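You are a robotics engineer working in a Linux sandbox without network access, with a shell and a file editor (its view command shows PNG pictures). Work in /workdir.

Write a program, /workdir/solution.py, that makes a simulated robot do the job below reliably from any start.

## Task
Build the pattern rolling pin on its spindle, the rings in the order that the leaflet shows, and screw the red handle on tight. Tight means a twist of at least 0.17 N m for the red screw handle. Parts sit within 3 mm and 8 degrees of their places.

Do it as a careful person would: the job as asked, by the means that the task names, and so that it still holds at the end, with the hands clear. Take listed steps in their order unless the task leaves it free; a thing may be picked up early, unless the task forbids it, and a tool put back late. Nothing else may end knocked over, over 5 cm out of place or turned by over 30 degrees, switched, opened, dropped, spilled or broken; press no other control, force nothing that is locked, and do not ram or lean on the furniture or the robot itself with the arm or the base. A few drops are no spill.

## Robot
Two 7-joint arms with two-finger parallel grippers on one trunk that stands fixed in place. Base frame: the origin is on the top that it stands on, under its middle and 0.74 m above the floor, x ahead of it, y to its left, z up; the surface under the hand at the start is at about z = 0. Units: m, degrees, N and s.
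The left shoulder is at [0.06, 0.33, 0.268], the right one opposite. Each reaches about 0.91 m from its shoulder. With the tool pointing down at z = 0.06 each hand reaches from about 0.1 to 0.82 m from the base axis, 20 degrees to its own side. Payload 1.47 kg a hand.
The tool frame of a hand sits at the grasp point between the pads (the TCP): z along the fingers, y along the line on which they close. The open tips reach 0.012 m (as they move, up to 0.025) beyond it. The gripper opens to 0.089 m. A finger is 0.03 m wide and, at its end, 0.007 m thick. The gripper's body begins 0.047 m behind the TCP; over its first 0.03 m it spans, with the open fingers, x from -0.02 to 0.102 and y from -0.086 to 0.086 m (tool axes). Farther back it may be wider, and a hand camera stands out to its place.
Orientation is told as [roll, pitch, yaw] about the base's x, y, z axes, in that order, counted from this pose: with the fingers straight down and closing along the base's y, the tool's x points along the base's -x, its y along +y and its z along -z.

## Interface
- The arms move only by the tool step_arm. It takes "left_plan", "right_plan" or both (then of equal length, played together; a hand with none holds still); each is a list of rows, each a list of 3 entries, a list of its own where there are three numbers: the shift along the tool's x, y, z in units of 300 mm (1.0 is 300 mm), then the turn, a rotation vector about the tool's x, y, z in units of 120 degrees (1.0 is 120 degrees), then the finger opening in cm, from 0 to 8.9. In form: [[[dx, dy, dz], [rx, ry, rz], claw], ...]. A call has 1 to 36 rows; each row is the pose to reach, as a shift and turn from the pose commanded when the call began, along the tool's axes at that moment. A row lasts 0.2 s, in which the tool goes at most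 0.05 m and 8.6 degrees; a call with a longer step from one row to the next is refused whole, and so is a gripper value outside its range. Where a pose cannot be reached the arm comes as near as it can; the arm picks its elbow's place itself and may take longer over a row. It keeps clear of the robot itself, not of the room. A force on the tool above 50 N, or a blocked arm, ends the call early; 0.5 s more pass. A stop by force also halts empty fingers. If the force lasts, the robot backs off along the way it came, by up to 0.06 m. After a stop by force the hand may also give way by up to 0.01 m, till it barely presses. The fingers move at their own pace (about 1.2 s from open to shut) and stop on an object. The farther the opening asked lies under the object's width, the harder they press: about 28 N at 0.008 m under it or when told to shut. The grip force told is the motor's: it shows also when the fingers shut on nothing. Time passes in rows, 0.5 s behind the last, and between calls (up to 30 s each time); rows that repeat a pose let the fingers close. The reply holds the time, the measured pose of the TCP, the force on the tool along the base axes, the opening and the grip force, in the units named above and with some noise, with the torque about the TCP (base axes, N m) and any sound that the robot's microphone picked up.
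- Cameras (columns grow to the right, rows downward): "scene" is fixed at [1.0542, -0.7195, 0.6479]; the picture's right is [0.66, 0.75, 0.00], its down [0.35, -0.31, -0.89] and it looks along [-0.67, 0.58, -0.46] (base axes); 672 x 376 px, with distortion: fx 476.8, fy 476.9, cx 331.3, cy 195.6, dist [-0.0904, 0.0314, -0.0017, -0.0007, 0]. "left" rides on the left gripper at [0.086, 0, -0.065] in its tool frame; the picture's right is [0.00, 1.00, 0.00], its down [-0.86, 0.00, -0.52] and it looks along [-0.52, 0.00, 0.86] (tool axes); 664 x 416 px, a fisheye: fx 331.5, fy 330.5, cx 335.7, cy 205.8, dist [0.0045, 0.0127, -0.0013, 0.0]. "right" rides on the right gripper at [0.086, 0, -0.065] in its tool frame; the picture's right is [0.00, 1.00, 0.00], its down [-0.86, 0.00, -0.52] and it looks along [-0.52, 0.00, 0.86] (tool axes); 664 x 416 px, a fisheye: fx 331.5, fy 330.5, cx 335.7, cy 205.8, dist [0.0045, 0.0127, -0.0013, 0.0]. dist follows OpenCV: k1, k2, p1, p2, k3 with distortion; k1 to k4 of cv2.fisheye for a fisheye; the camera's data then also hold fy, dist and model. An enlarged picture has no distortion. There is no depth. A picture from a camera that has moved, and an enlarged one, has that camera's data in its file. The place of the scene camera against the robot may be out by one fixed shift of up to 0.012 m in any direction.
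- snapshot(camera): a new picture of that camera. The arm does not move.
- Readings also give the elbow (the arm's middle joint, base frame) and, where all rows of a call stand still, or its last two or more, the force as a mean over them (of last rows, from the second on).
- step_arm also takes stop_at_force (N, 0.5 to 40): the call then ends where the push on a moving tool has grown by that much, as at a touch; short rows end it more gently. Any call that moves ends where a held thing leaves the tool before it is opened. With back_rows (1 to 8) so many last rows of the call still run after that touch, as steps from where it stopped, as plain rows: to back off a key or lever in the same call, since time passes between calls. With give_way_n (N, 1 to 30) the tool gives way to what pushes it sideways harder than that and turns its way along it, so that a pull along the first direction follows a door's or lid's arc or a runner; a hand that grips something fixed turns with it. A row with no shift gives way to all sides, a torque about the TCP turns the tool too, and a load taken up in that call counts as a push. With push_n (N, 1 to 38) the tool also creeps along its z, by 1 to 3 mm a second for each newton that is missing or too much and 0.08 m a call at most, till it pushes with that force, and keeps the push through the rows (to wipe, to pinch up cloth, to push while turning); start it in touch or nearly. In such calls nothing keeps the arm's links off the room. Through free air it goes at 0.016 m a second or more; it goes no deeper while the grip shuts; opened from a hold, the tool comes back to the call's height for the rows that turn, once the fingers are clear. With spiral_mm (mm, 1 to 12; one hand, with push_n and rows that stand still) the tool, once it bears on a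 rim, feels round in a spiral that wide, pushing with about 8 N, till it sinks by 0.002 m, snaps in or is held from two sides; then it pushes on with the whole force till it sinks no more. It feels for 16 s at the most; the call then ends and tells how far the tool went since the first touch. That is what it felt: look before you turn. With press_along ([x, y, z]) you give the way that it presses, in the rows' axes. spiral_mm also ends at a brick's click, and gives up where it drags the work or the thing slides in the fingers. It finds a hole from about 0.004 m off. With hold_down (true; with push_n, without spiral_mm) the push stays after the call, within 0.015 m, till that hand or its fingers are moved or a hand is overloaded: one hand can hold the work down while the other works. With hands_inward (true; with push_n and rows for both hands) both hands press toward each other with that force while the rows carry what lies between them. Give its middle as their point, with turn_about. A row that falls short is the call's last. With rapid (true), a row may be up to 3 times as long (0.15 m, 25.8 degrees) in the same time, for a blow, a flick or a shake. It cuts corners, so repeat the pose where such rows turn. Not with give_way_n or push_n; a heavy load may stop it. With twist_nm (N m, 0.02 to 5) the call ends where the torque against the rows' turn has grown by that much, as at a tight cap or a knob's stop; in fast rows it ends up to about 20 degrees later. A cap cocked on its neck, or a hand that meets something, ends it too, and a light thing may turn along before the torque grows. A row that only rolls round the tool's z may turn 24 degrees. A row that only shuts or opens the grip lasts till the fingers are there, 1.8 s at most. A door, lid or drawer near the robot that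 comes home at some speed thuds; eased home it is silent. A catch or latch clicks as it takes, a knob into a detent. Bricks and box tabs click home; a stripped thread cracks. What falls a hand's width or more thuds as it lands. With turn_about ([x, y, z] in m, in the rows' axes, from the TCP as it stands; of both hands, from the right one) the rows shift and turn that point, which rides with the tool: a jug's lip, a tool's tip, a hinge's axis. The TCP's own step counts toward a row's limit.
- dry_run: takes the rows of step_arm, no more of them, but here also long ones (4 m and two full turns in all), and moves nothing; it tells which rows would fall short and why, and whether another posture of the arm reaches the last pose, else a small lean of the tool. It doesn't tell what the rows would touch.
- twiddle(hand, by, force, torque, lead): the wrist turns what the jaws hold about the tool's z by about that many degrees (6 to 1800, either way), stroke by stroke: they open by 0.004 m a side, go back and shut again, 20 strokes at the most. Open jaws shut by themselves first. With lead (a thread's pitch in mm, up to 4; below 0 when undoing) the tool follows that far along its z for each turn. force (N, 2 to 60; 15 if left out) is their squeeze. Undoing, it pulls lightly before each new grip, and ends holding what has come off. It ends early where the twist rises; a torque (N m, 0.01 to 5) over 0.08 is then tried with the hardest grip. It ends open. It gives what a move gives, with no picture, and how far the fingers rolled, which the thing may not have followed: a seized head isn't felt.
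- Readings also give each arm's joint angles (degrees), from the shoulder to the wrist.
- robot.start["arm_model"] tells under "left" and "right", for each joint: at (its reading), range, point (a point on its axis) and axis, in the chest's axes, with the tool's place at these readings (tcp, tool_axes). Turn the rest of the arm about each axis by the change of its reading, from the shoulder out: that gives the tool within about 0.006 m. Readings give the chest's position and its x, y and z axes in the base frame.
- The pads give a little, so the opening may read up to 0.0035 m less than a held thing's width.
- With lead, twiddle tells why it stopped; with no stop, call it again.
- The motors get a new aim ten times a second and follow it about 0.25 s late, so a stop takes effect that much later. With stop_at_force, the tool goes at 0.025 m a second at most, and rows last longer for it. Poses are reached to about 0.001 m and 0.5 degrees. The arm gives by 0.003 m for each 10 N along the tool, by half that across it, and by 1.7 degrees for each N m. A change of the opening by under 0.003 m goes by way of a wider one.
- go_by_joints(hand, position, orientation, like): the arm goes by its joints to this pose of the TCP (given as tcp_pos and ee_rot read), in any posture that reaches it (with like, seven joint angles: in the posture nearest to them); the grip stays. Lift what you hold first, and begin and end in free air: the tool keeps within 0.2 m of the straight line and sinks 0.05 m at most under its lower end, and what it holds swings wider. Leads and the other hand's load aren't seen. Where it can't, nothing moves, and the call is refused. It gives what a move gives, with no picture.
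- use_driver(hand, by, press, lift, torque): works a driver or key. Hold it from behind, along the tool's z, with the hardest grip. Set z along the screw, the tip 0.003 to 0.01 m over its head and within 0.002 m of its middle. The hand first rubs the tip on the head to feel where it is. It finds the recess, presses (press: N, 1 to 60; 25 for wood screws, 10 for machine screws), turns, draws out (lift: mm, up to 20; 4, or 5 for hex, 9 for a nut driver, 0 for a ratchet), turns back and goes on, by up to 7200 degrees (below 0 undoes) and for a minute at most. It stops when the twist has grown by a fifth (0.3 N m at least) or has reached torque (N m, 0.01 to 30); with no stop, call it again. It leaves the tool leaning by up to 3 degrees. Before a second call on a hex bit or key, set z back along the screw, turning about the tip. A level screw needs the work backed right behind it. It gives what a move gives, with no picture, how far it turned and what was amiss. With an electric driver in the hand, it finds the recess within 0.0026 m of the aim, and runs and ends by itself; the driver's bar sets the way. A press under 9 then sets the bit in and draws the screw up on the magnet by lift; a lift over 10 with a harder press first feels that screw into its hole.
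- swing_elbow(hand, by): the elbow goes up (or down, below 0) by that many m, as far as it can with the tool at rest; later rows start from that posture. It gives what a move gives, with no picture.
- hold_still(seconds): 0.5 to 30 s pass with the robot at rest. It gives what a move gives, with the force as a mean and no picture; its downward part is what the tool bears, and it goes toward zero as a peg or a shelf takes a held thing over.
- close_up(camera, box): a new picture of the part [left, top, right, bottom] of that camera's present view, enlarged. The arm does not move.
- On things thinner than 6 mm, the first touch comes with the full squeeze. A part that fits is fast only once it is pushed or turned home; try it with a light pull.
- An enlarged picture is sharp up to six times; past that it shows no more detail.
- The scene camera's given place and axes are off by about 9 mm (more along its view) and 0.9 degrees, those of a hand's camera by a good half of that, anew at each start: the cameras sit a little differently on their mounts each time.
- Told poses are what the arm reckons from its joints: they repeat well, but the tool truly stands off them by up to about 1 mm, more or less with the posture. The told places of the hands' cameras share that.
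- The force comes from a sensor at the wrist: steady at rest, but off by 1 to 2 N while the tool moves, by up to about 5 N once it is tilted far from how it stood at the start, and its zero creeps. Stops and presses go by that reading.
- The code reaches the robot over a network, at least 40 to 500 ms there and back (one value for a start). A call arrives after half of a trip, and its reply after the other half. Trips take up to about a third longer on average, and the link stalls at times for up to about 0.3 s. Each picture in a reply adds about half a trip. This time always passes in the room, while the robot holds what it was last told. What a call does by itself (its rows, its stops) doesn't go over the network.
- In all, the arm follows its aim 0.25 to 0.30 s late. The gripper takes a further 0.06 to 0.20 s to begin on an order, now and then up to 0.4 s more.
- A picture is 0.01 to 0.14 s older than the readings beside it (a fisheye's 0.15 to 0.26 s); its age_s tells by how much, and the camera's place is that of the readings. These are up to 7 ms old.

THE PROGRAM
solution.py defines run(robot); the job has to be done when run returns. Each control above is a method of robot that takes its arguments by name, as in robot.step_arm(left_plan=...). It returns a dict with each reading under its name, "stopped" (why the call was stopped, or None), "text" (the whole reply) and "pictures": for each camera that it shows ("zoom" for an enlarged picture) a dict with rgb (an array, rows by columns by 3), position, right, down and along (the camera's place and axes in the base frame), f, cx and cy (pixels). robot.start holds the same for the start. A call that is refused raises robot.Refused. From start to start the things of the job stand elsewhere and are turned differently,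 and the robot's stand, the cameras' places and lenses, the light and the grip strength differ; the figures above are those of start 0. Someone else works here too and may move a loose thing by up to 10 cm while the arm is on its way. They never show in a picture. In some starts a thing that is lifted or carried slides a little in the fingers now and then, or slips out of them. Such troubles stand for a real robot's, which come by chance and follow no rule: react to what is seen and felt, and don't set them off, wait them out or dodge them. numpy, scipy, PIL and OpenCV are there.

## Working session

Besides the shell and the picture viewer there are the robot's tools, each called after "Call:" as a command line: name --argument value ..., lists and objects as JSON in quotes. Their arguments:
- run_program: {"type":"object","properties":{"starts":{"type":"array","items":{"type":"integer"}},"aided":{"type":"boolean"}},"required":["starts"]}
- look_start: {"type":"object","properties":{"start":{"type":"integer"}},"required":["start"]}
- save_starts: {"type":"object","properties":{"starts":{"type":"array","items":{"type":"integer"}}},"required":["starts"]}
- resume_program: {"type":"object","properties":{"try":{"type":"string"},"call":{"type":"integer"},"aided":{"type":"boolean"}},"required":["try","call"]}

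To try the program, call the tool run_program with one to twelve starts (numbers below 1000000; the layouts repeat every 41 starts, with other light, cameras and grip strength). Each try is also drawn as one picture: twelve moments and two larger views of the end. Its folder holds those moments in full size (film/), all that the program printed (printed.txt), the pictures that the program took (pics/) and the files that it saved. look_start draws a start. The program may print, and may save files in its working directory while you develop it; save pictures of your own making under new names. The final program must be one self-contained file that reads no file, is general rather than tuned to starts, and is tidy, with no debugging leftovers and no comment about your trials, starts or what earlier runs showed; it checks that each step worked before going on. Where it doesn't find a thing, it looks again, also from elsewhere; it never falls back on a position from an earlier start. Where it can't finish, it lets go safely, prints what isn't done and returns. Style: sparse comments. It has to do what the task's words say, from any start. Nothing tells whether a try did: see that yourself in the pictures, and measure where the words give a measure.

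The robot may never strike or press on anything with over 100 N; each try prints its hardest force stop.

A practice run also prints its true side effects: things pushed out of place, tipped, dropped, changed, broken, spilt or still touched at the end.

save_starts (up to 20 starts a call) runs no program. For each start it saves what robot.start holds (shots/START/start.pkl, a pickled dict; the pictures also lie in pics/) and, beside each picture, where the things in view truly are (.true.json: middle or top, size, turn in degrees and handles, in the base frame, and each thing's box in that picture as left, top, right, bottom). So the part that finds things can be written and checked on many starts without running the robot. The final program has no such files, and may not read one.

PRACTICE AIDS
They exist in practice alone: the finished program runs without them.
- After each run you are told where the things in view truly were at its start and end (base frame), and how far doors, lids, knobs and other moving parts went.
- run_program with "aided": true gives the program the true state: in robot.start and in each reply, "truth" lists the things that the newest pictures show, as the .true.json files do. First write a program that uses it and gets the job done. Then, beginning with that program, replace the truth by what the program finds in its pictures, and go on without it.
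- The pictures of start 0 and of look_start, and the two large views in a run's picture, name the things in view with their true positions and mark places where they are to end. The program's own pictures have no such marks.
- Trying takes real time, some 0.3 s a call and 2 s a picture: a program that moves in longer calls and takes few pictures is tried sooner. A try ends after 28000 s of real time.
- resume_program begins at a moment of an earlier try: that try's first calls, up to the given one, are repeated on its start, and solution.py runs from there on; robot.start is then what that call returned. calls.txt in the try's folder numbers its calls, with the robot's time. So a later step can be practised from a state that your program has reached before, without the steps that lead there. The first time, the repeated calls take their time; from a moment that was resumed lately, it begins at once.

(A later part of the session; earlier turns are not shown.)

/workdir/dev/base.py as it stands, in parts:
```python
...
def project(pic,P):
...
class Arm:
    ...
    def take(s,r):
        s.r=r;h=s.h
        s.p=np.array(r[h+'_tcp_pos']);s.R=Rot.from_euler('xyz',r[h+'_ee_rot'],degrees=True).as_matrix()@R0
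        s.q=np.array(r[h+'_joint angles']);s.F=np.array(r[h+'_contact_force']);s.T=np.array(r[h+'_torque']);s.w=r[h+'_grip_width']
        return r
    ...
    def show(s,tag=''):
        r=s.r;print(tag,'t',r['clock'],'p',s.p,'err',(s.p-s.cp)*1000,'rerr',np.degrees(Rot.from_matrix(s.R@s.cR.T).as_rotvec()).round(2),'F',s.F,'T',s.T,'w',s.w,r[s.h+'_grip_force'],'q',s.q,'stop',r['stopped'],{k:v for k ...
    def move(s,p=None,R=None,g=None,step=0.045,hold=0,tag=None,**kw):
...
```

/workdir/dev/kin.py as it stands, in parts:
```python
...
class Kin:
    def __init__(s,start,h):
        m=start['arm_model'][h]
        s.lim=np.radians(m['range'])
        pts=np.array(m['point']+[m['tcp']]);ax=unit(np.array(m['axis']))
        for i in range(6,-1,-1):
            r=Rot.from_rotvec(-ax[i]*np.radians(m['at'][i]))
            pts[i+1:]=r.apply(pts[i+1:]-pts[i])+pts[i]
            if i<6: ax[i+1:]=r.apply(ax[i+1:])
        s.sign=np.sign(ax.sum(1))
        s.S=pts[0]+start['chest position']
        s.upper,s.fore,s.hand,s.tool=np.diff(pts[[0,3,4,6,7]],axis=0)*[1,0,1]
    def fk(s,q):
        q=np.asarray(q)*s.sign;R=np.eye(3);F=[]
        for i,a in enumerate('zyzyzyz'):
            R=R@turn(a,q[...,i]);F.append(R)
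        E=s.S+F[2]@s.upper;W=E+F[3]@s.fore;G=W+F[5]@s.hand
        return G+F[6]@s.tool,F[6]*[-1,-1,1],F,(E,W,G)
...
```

View /workdir/pics/m.png

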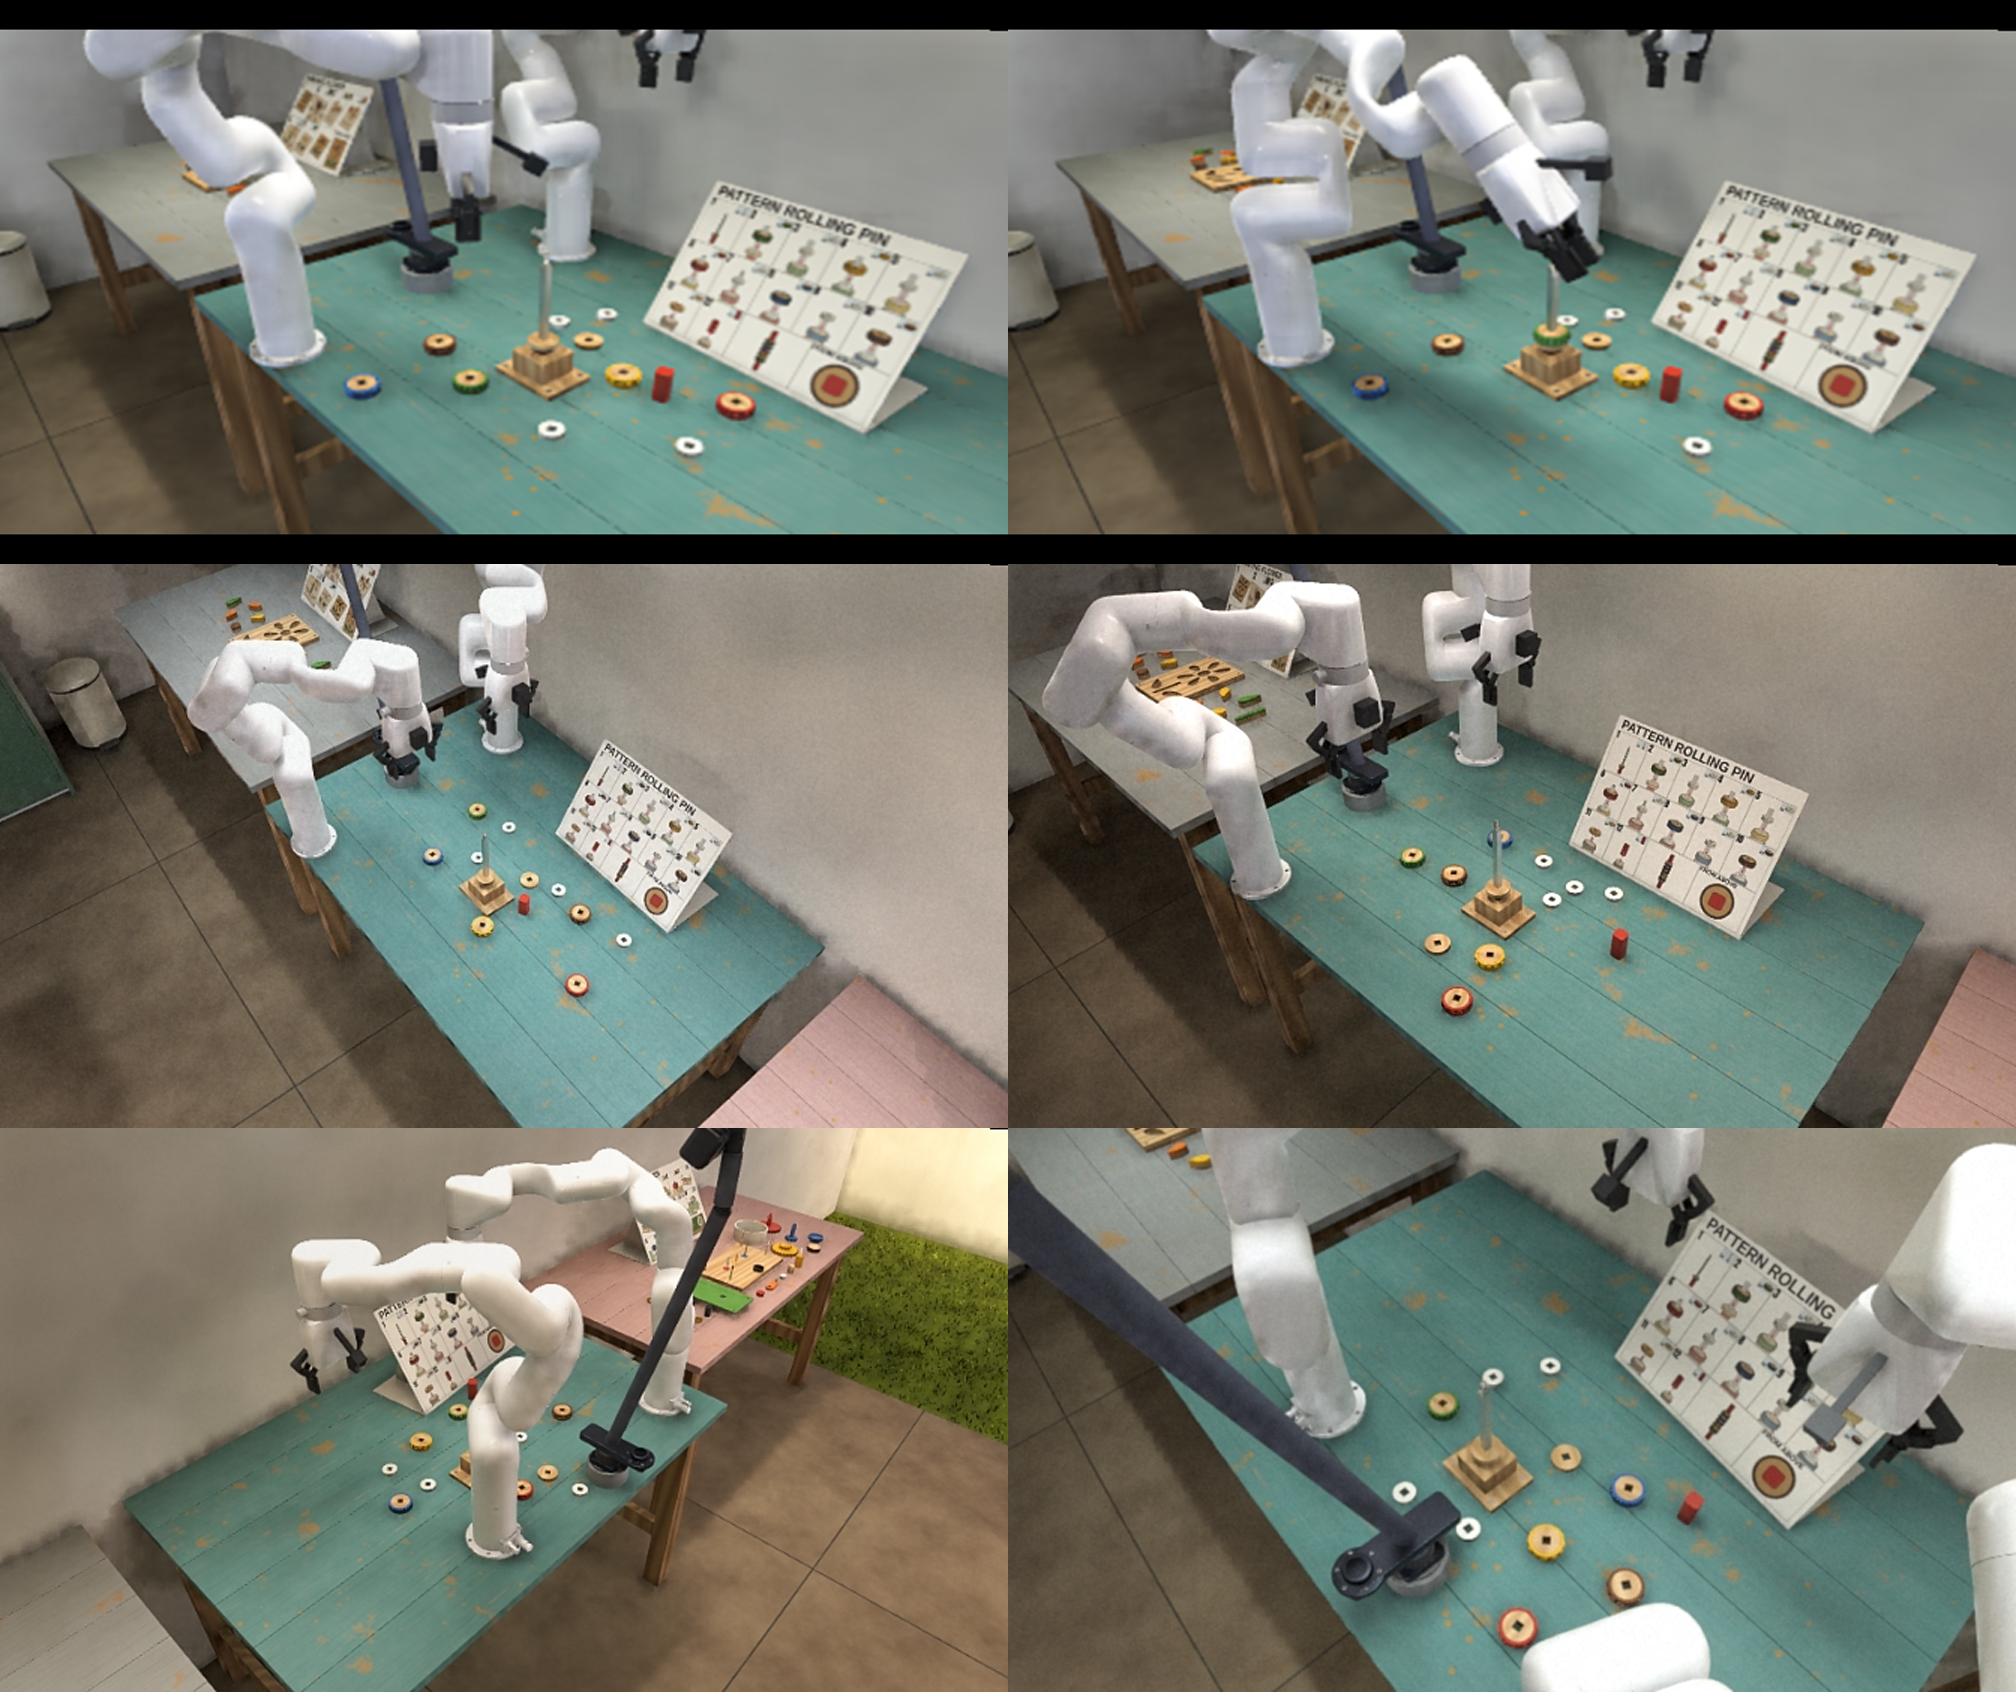

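```bash
cd /workdir; cat > /tmp/t.py <<'E'
exec(open('/workdir/dev/base.py').read());exec(open('/workdir/dev/kin.py').read())
def ortho(pic,z=0,px=0.003):
    X,Y=np.meshgrid(np.arange(-0.3,1.35,px),np.arange(0.9,-0.75,-px))
    P=np.stack([X.ravel(),Y.ravel(),np.full(X.size,z)],1)
    u=project(pic,P).astype(np.float32);c=(P-pic['position'])@pic['along']/np.linalg.norm(P-pic['position'],axis=1)
    u[c<(0.3 if pic['model']=='fisheye' else 0.7)]=-10
    im=cv2.remap(pic['rgb'][...,::-1].copy(),u[:,0].reshape(X.shape),u[:,1].reshape(X.shape),cv2.INTER_LINEAR)
    for x in np.arange(-.2,1.3,.1):
        for y in np.arange(-.7,.9,.1):
            cv2.circle(im,(int(round((x+.3)/px)),int(round((0.9-y)/px))),1,(0,0,255) if abs(x)<.01 or abs(y)<.01 else (0,255,255),-1)
    return im
ims=[]
for s in (2,7,14,37,10,23,30,38,25):
    d=pickle.load(open(f'/workdir/shots/{s}/start.pkl','rb'))
    im=ortho(d['pictures']['scene']);cv2.putText(im,str(s),(5,20),0,.7,(255,255,255),2);ims.append(im)
cv2.imwrite('/workdir/pics/m.png',np.vstack([np.hstack(ims[i:i+3]) for i in (0,3,6)]))
E
python3 /tmp/t.py
```

```text
(no output)
```

View /workdir/pics/m.png

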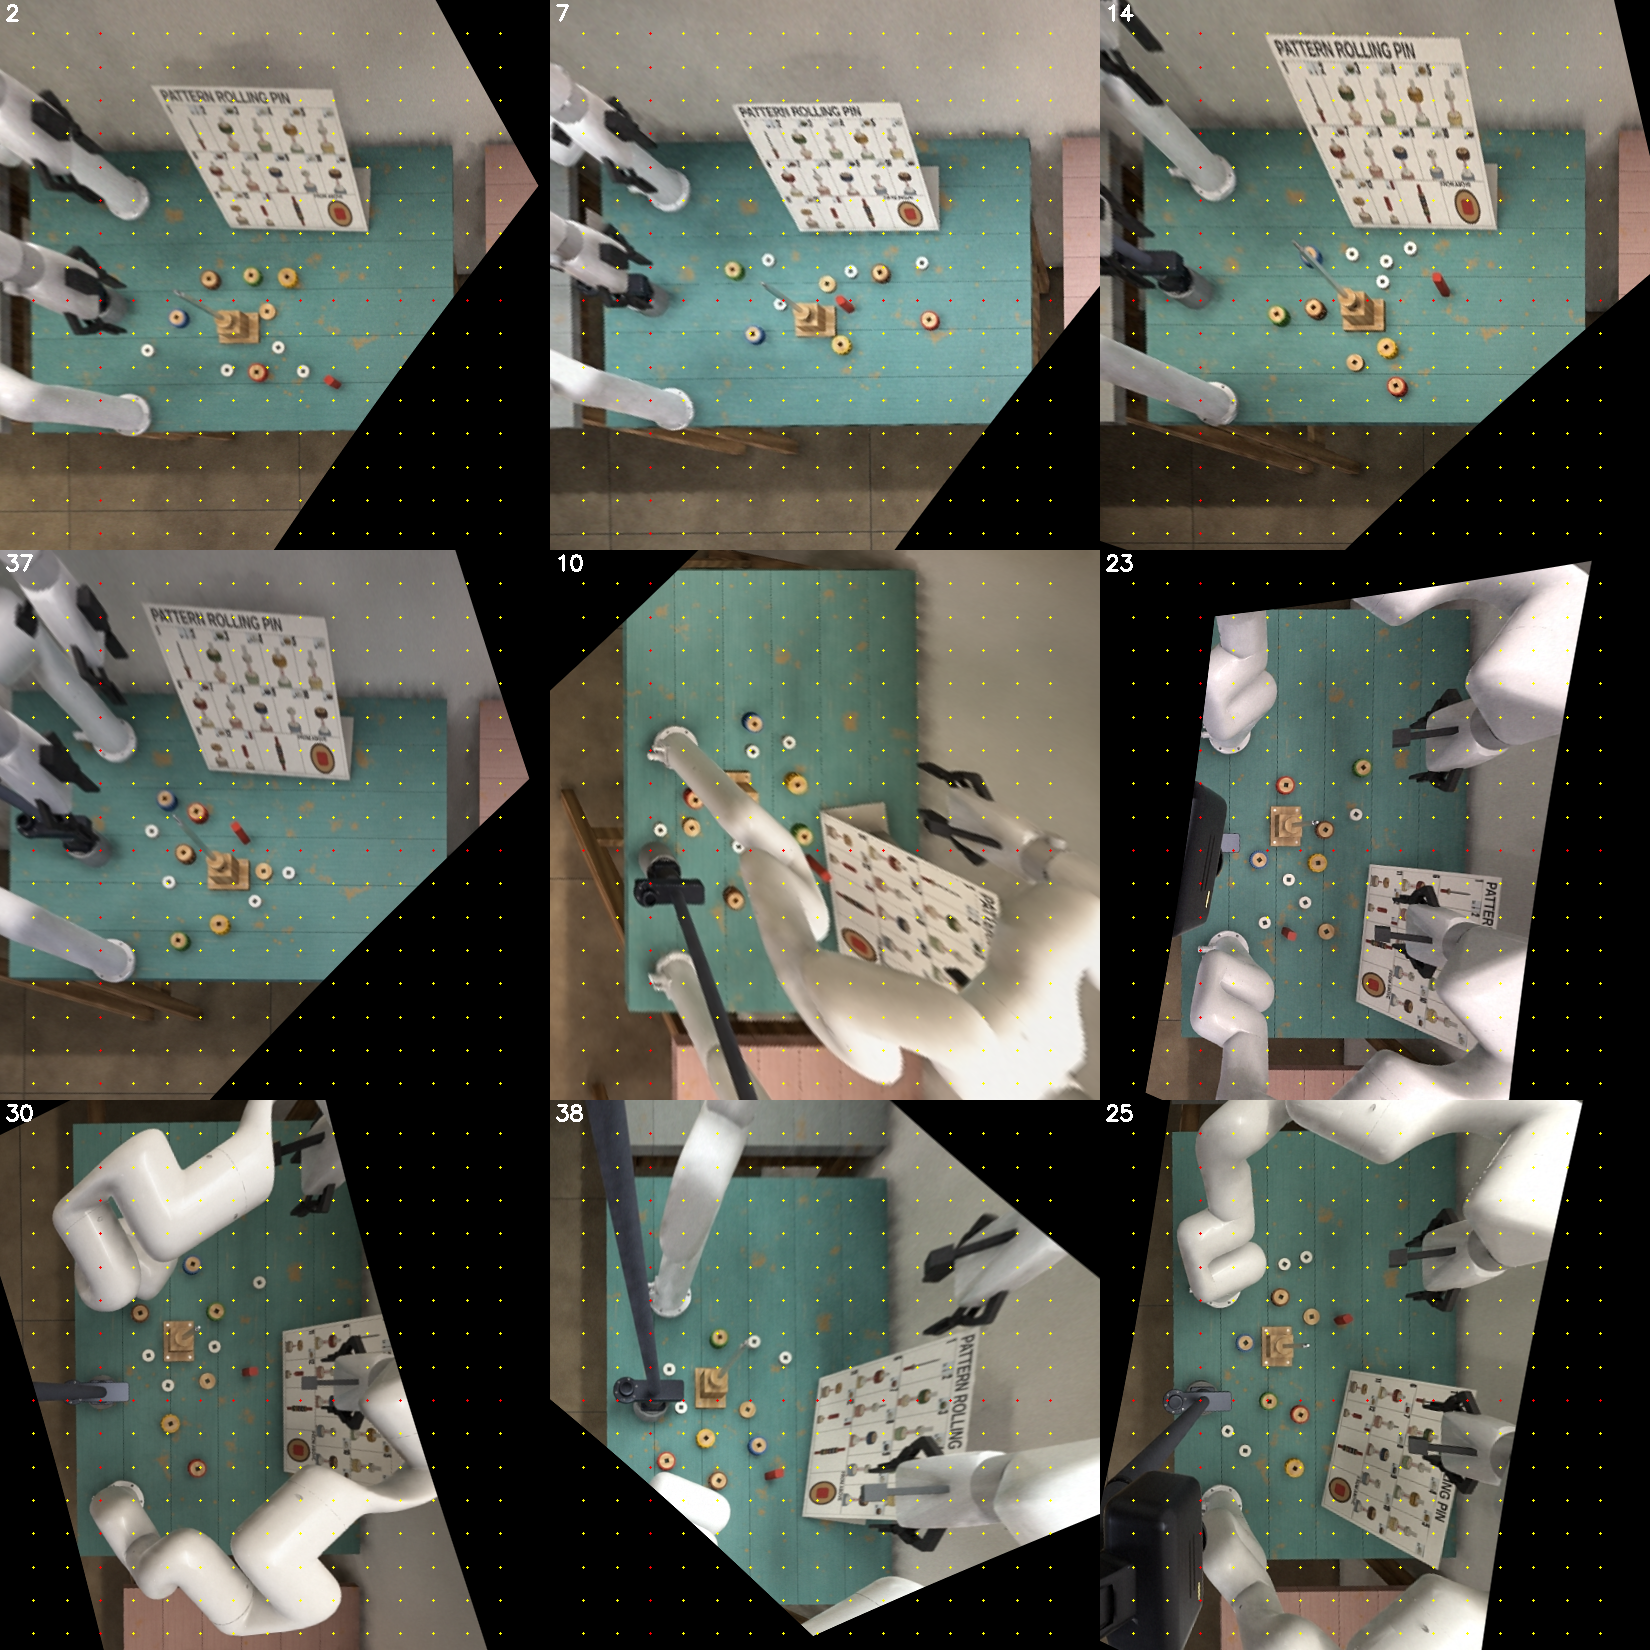

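```bash
cd /workdir; cat > dev/e3.py <<'E'
def run(robot):
    global START
    START=robot.start
    sc=robot.start['pictures']['scene']
    def z(P,half):
        u=project(sc,P)[0];d=np.linalg.norm(np.array(P)-sc['position']);h=half*sc['f']/d
        b=[max(0,u[0]-h*1.7),max(0,u[1]-h),min(672,u[0]+h*1.7),min(376,u[1]+h)]
        try: robot.close_up(camera='scene',box=[float(x) for x in b])
        except robot.Refused as e: print(e)
    z([0,0,0.08],0.11)
    z([0.2,-0.3,0.42],0.25)
    z([0.2,0.3,0.42],0.25)
E
cat dev/base.py dev/kin.py dev/e3.py > solution.py
```

```text
(no output)
```

Call:
run_program --starts '[7,34,30]' --aided true

```text
start 7: the program ran to its end; ended at 1 s after 3 calls; force stops 0; side effects: none; picture: runs/007_start7/film.png
truly, at the start (base frame, m): green leaf ring middle [0.258, 0.084, 0.009], turned 110.0 degrees; white spacer middle [0.395, -0.017, 0.005], turned -153.0 degrees; yellow dot ring middle [0.579, -0.144, 0.009], turned -52.0 degrees; white spacer middle [0.825, 0.102, 0.005], turned 169.0 degrees; red diamond ring middle [0.847, -0.072, 0.009], turned 28.0 degrees; white spacer middle [0.61, 0.078, 0.005], turned 3.0 degrees; blue stripe ring middle [0.316, -0.11, 0.009], turned -177.0 degrees; white spacer middle [0.361, 0.115, 0.005], turned -120.0 degrees; brown cross ring middle [0.701, 0.071, 0.009], turned 112.0 degrees; wooden end disc middle [0.538, 0.042, 0.005], turned -105.0 degrees; red screw handle middle [0.601, -0.029, 0.028], turned -157.0 degrees; square spindle middle [0.5, -0.07, 0.123], turned 0.0 degrees
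truly, at the end (base frame, m): green leaf ring middle [0.258, 0.084, 0.009], turned 110.0 degrees; white spacer middle [0.395, -0.017, 0.005], turned -153.0 degrees; yellow dot ring middle [0.579, -0.144, 0.009], turned -52.0 degrees; white spacer middle [0.825, 0.102, 0.005], turned 169.0 degrees; red diamond ring middle [0.847, -0.072, 0.009], turned 28.0 degrees; white spacer middle [0.61, 0.078, 0.005], turned 3.0 degrees; blue stripe ring middle [0.316, -0.11, 0.009], turned -177.0 degrees; white spacer middle [0.361, 0.115, 0.005], turned -120.0 degrees; brown cross ring middle [0.701, 0.071, 0.009], turned 112.0 degrees; wooden end disc middle [0.538, 0.042, 0.005], turned -105.0 degrees; red screw handle middle [0.601, -0.029, 0.028], turned -157.0 degrees; square spindle middle [0.5, -0.07, 0.123], turned 0.0 degrees

start 34: the program ran to its end; ended at 2 s after 3 calls; force stops 0; side effects: none; picture: runs/007_start34/film.png
truly, at the start (base frame, m): green leaf ring middle [0.087, 0.116, 0.009], turned 160.0 degrees; white spacer middle [0.096, 0.426, 0.005], turned -152.0 degrees; yellow dot ring middle [0.411, -0.066, 0.009], turned -61.0 degrees; white spacer middle [0.414, 0.283, 0.005], turned -152.0 degrees; red diamond ring middle [0.109, -0.172, 0.009], turned 126.0 degrees; white spacer middle [0.321, 0.107, 0.005], turned -16.0 degrees; blue stripe ring middle [0.205, 0.345, 0.009], turned 115.0 degrees; white spacer middle [0.089, 0.023, 0.005], turned 105.0 degrees; brown cross ring middle [0.304, 0.015, 0.009], turned 38.0 degrees; wooden end disc middle [0.187, 0.479, 0.005], turned -78.0 degrees; red screw handle middle [0.228, 0.02, 0.028], turned 66.0 degrees; pin leaflet middle [0.603, -0.019, 0.133], turned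 -100.0 degrees; square spindle middle [0.23, 0.15, 0.123], turned -90.0 degrees
truly, at the end (base frame, m): green leaf ring middle [0.087, 0.116, 0.009], turned 160.0 degrees; white spacer middle [0.096, 0.426, 0.005], turned -152.0 degrees; yellow dot ring middle [0.411, -0.066, 0.009], turned -61.0 degrees; white spacer middle [0.414, 0.283, 0.005], turned -152.0 degrees; red diamond ring middle [0.109, -0.172, 0.009], turned 126.0 degrees; white spacer middle [0.321, 0.107, 0.005], turned -16.0 degrees; blue stripe ring middle [0.205, 0.345, 0.009], turned 115.0 degrees; white spacer middle [0.089, 0.023, 0.005], turned 105.0 degrees; brown cross ring middle [0.304, 0.015, 0.009], turned 38.0 degrees; wooden end disc middle [0.187, 0.479, 0.005], turned -78.0 degrees; red screw handle middle [0.228, 0.02, 0.028], turned 66.0 degrees; pin leaflet middle [0.603, -0.019, 0.133], turned -100.0 degrees; square spindle middle [0.23, 0.15, 0.123], turned -90.0 degrees

start 30: the program ran to its end; ended at 1 s after 3 calls; force stops 0; side effects: none; picture: runs/007_start30/film.png
truly, at the start (base frame, m): green leaf ring middle [0.34, 0.237, 0.009], turned 150.0 degrees; white spacer middle [0.337, 0.133, 0.005], turned -73.0 degrees; yellow dot ring middle [0.203, -0.096, 0.009], turned -156.0 degrees; white spacer middle [0.197, 0.019, 0.005], turned 75.0 degrees; red diamond ring middle [0.283, -0.231, 0.009], turned -76.0 degrees; white spacer middle [0.47, 0.322, 0.005], turned -62.0 degrees; blue stripe ring middle [0.271, 0.375, 0.009], turned -19.0 degrees; white spacer middle [0.14, 0.109, 0.005], turned -167.0 degrees; brown cross ring middle [0.115, 0.234, 0.009], turned -160.0 degrees; wooden end disc middle [0.315, 0.031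, 0.005], turned -61.0 degrees; red screw handle middle [0.434, 0.056, 0.028], turned -177.0 degrees; pin leaflet middle [0.64, -0.032, 0.133], turned -89.0 degrees; square spindle middle [0.23, 0.15, 0.123], turned -90.0 degrees
truly, at the end (base frame, m): green leaf ring middle [0.34, 0.237, 0.009], turned 150.0 degrees; white spacer middle [0.337, 0.133, 0.005], turned -73.0 degrees; yellow dot ring middle [0.203, -0.096, 0.009], turned -156.0 degrees; white spacer middle [0.197, 0.019, 0.005], turned 75.0 degrees; red diamond ring middle [0.283, -0.231, 0.009], turned -76.0 degrees; white spacer middle [0.47, 0.322, 0.005], turned -62.0 degrees; blue stripe ring middle [0.271, 0.375, 0.009], turned -19.0 degrees; white spacer middle [0.14, 0.109, 0.005], turned -167.0 degrees; brown cross ring middle [0.115, 0.234, 0.009], turned -160.0 degrees; wooden end disc middle [0.315, 0.031, 0.005], turned -61.0 degrees; red screw handle middle [0.434, 0.056, 0.028], turned -177.0 degrees; pin leaflet middle [0.64, -0.032, 0.133], turned -89.0 degrees; square spindle middle [0.23, 0.15, 0.123], turned -90.0 degrees
```

```bash
cd /workdir; cat > /tmp/t.py <<'E'
exec(open('/workdir/dev/base.py').read());exec(open('/workdir/dev/kin.py').read())
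import json
def load(f):
    pic=json.load(open(f+'.json'));pic={k:np.array(v) if isinstance(v,list) else v for k,v in pic.items()};pic['bgr']=cv2.imread(f+'.png');return pic
def chain(pts,r,step=0.03):
    out=[]
    for a,b in zip(pts,pts[1:]):
        n=int(np.ceil(np.linalg.norm(np.subtract(b,a))/step));out+=list(np.linspace(a,b,n+1)[:-1])
    return [(*p,r) for p in out+[pts[-1]]]
L=[chain([(0,0,-.25),(0,0,0),(0,-.03,0)],.05),
   chain([(0,-.085,0),(0,-.085,.08),(0,0,.12),(0,0,.19)],.047),
   chain([(0,0,.2),(.0525,0,.293),(.0525,.03,.293)],.047),
   chain([(0,.085,0),(-.0775,.08,.09),(-.0775,0,.13),(-.0775,0,.2)],.045),
   chain([(0,0,-.14),(0,-.06,-.09),(0,-.06,0)],.04),
   chain([(0,0,0),(-.076,0,0),(-.076,0,.097)],.042)]
ims=[]
for s,ks in ((7,(1,2,3)),(34,(1,2,3)),(30,(1,2,3))):
  d=pickle.load(open(f'/workdir/shots/{s}/start.pkl','rb'))
  for k in ks:
    pic=load(f'/workdir/runs/007_start{s}/pics/00{k}_zoom');im=pic['bgr']
    def sph(P,r,col):
        u=project(pic,P)[0];dist=(P-pic['position'])@pic['along']
        if dist>0.1: cv2.circle(im,tuple(u.round().astype(int)),int(r*pic['f']/dist),col,1)
    def line(a,b,col):
        u=project(pic,np.array([a,b])).round().astype(int);cv2.line(im,tuple(u[0]),tuple(u[1]),col,1)
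    if k>1:
      for h in ('left','right'):
        K=Kin(d,h);p,R,F,(E,W,G)=K.fk(np.radians(d[h+'_joint angles']))
        for i,(l,o) in enumerate(zip(L,(K.S,K.S,K.S,E,W,W))):
            for c in l: sph(o+F[i]@np.array(c[:3]),c[3],[(0,0,255),(0,200,0),(255,0,0)][i%3])
    else:
        for z in (0.0,0.04):
            a=np.linspace(0,6.283,25);P=np.c_[.05*np.cos(a),.05*np.sin(a),a*0+z]
            for i in range(24): line(P[i],P[i+1],(0,0,255))
        c=[(-.09,-.03),(.07,-.03),(.07,.03),(-.09,.03)]
        for i in range(4): line([*c[i],.1],[*c[i-1],.1],(0,255,255))
        line([0,0,0],[0,0,.4],(0,255,0))
    ims.append(im)
cv2.imwrite('/workdir/pics/m.png',np.vstack([np.hstack(ims[i:i+3]) for i in (0,3,6)]))
E
python3 /tmp/t.py
```

```text
(no output)
```

View /workdir/pics/m.png

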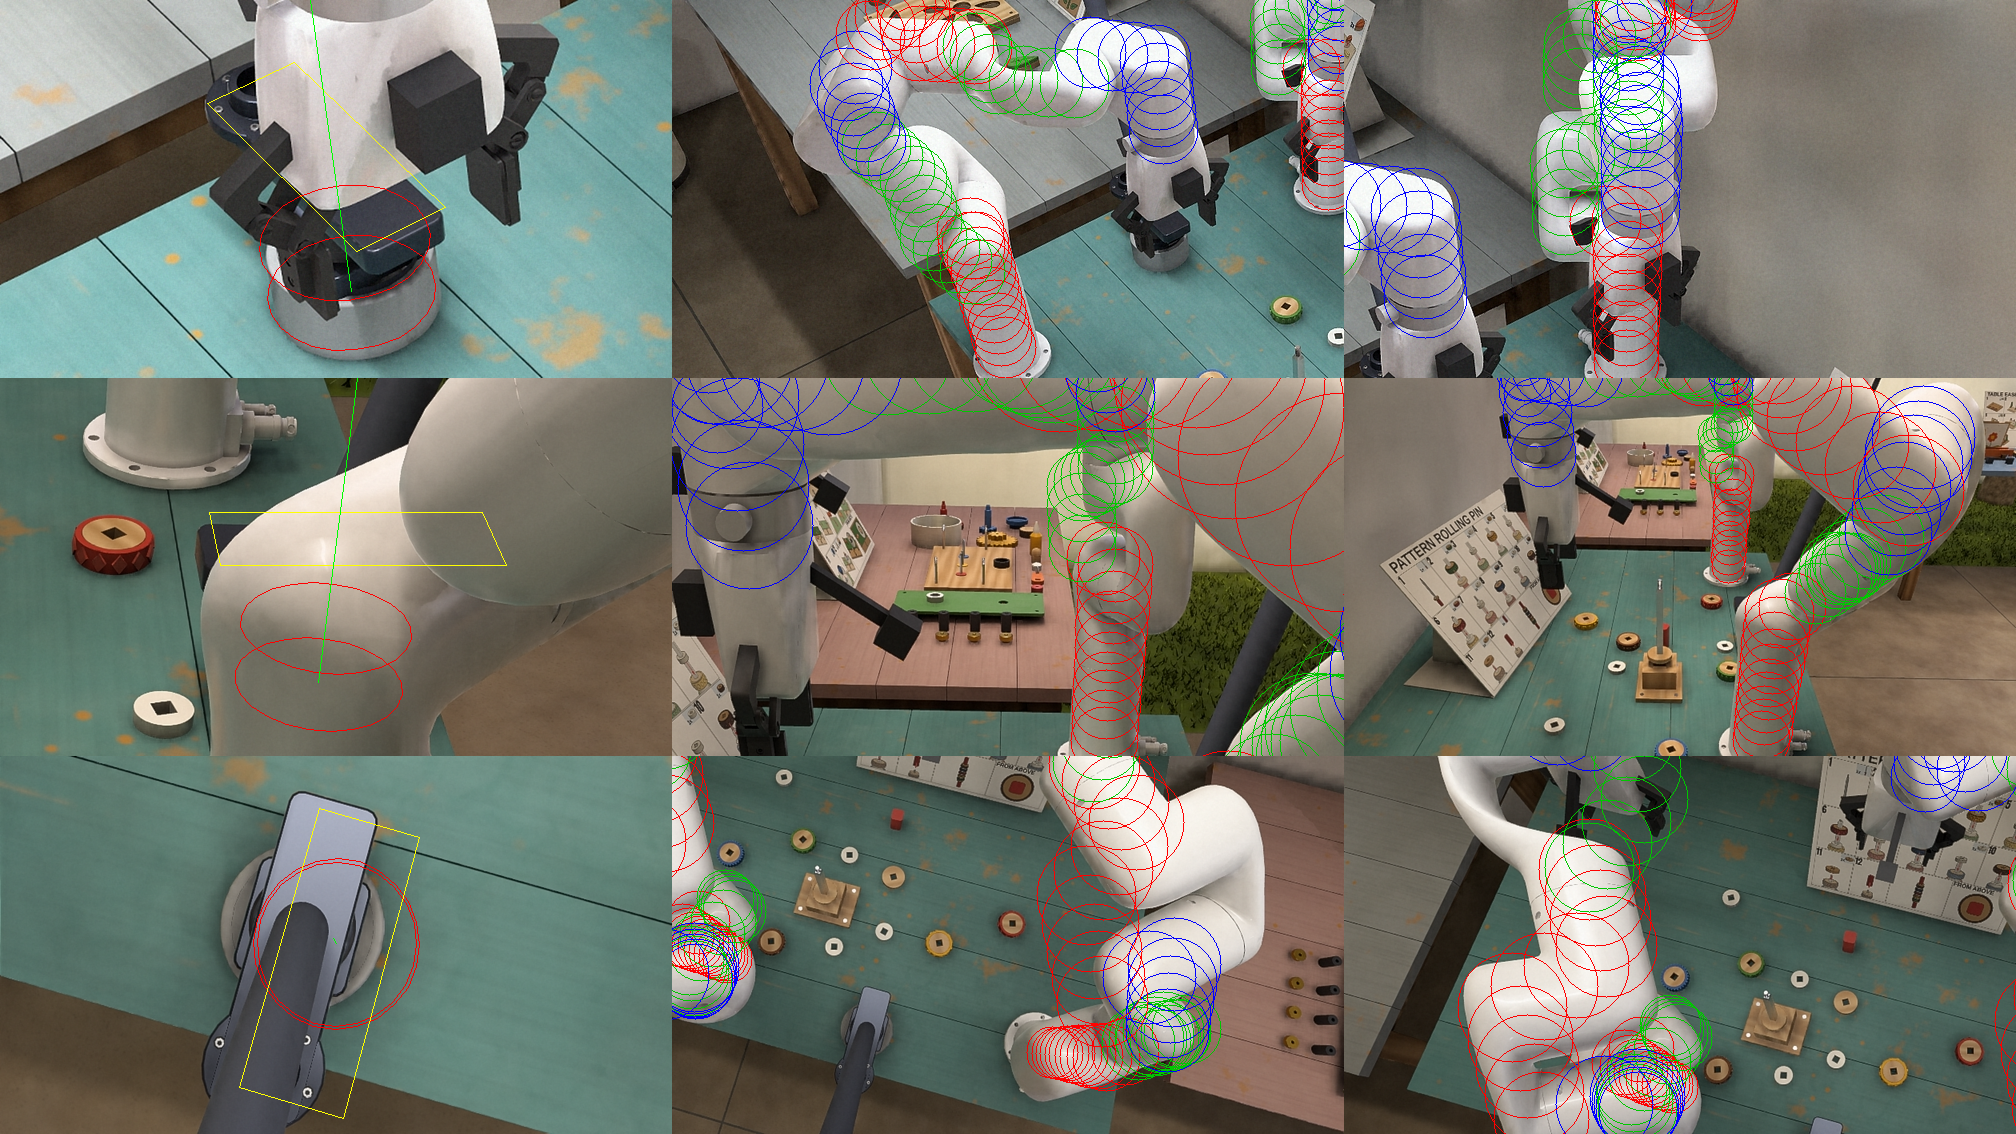

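```bash
cd /workdir; python3 - <<'E'
s=open('/tmp/t.py').read()
a=s.index('L=[');b=s.index('ims=[]')
s=s[:a]+'''L=[chain([(0,0,-.25),(0,0,0),(0,.03,0)],.05),
   chain([(0,.075,0),(0,.075,.11),(0,0,.13),(0,0,.19)],.048),
   chain([(0,0,.2),(.0525,0,.293),(.0525,-.03,.293)],.047),
   chain([(0,-.075,0),(-.0775,-.07,.09),(-.0775,0,.12),(-.0775,0,.2)],.046),
   chain([(0,0,-.14),(0,-.055,-.06),(0,-.055,0)],.038),
   chain([(0,0,0),(-.076,0,0),(-.076,0,.097)],.042)]
'''+s[b:]
s=s.replace("np.array(c[:3])","(np.array(c[:3])*[1,K.sign[0],1])").replace("((7,(1,2,3)),(34,(1,2,3)),(30,(1,2,3)))","((7,(2,3)),(34,(2,3)),(30,(2,3)))").replace("ims[i:i+3]) for i in (0,3,6)","ims[i:i+2]) for i in (0,2,4)")
open('/tmp/t.py','w').write(s)
E
python3 /tmp/t.py
```

```text
(no output)
```

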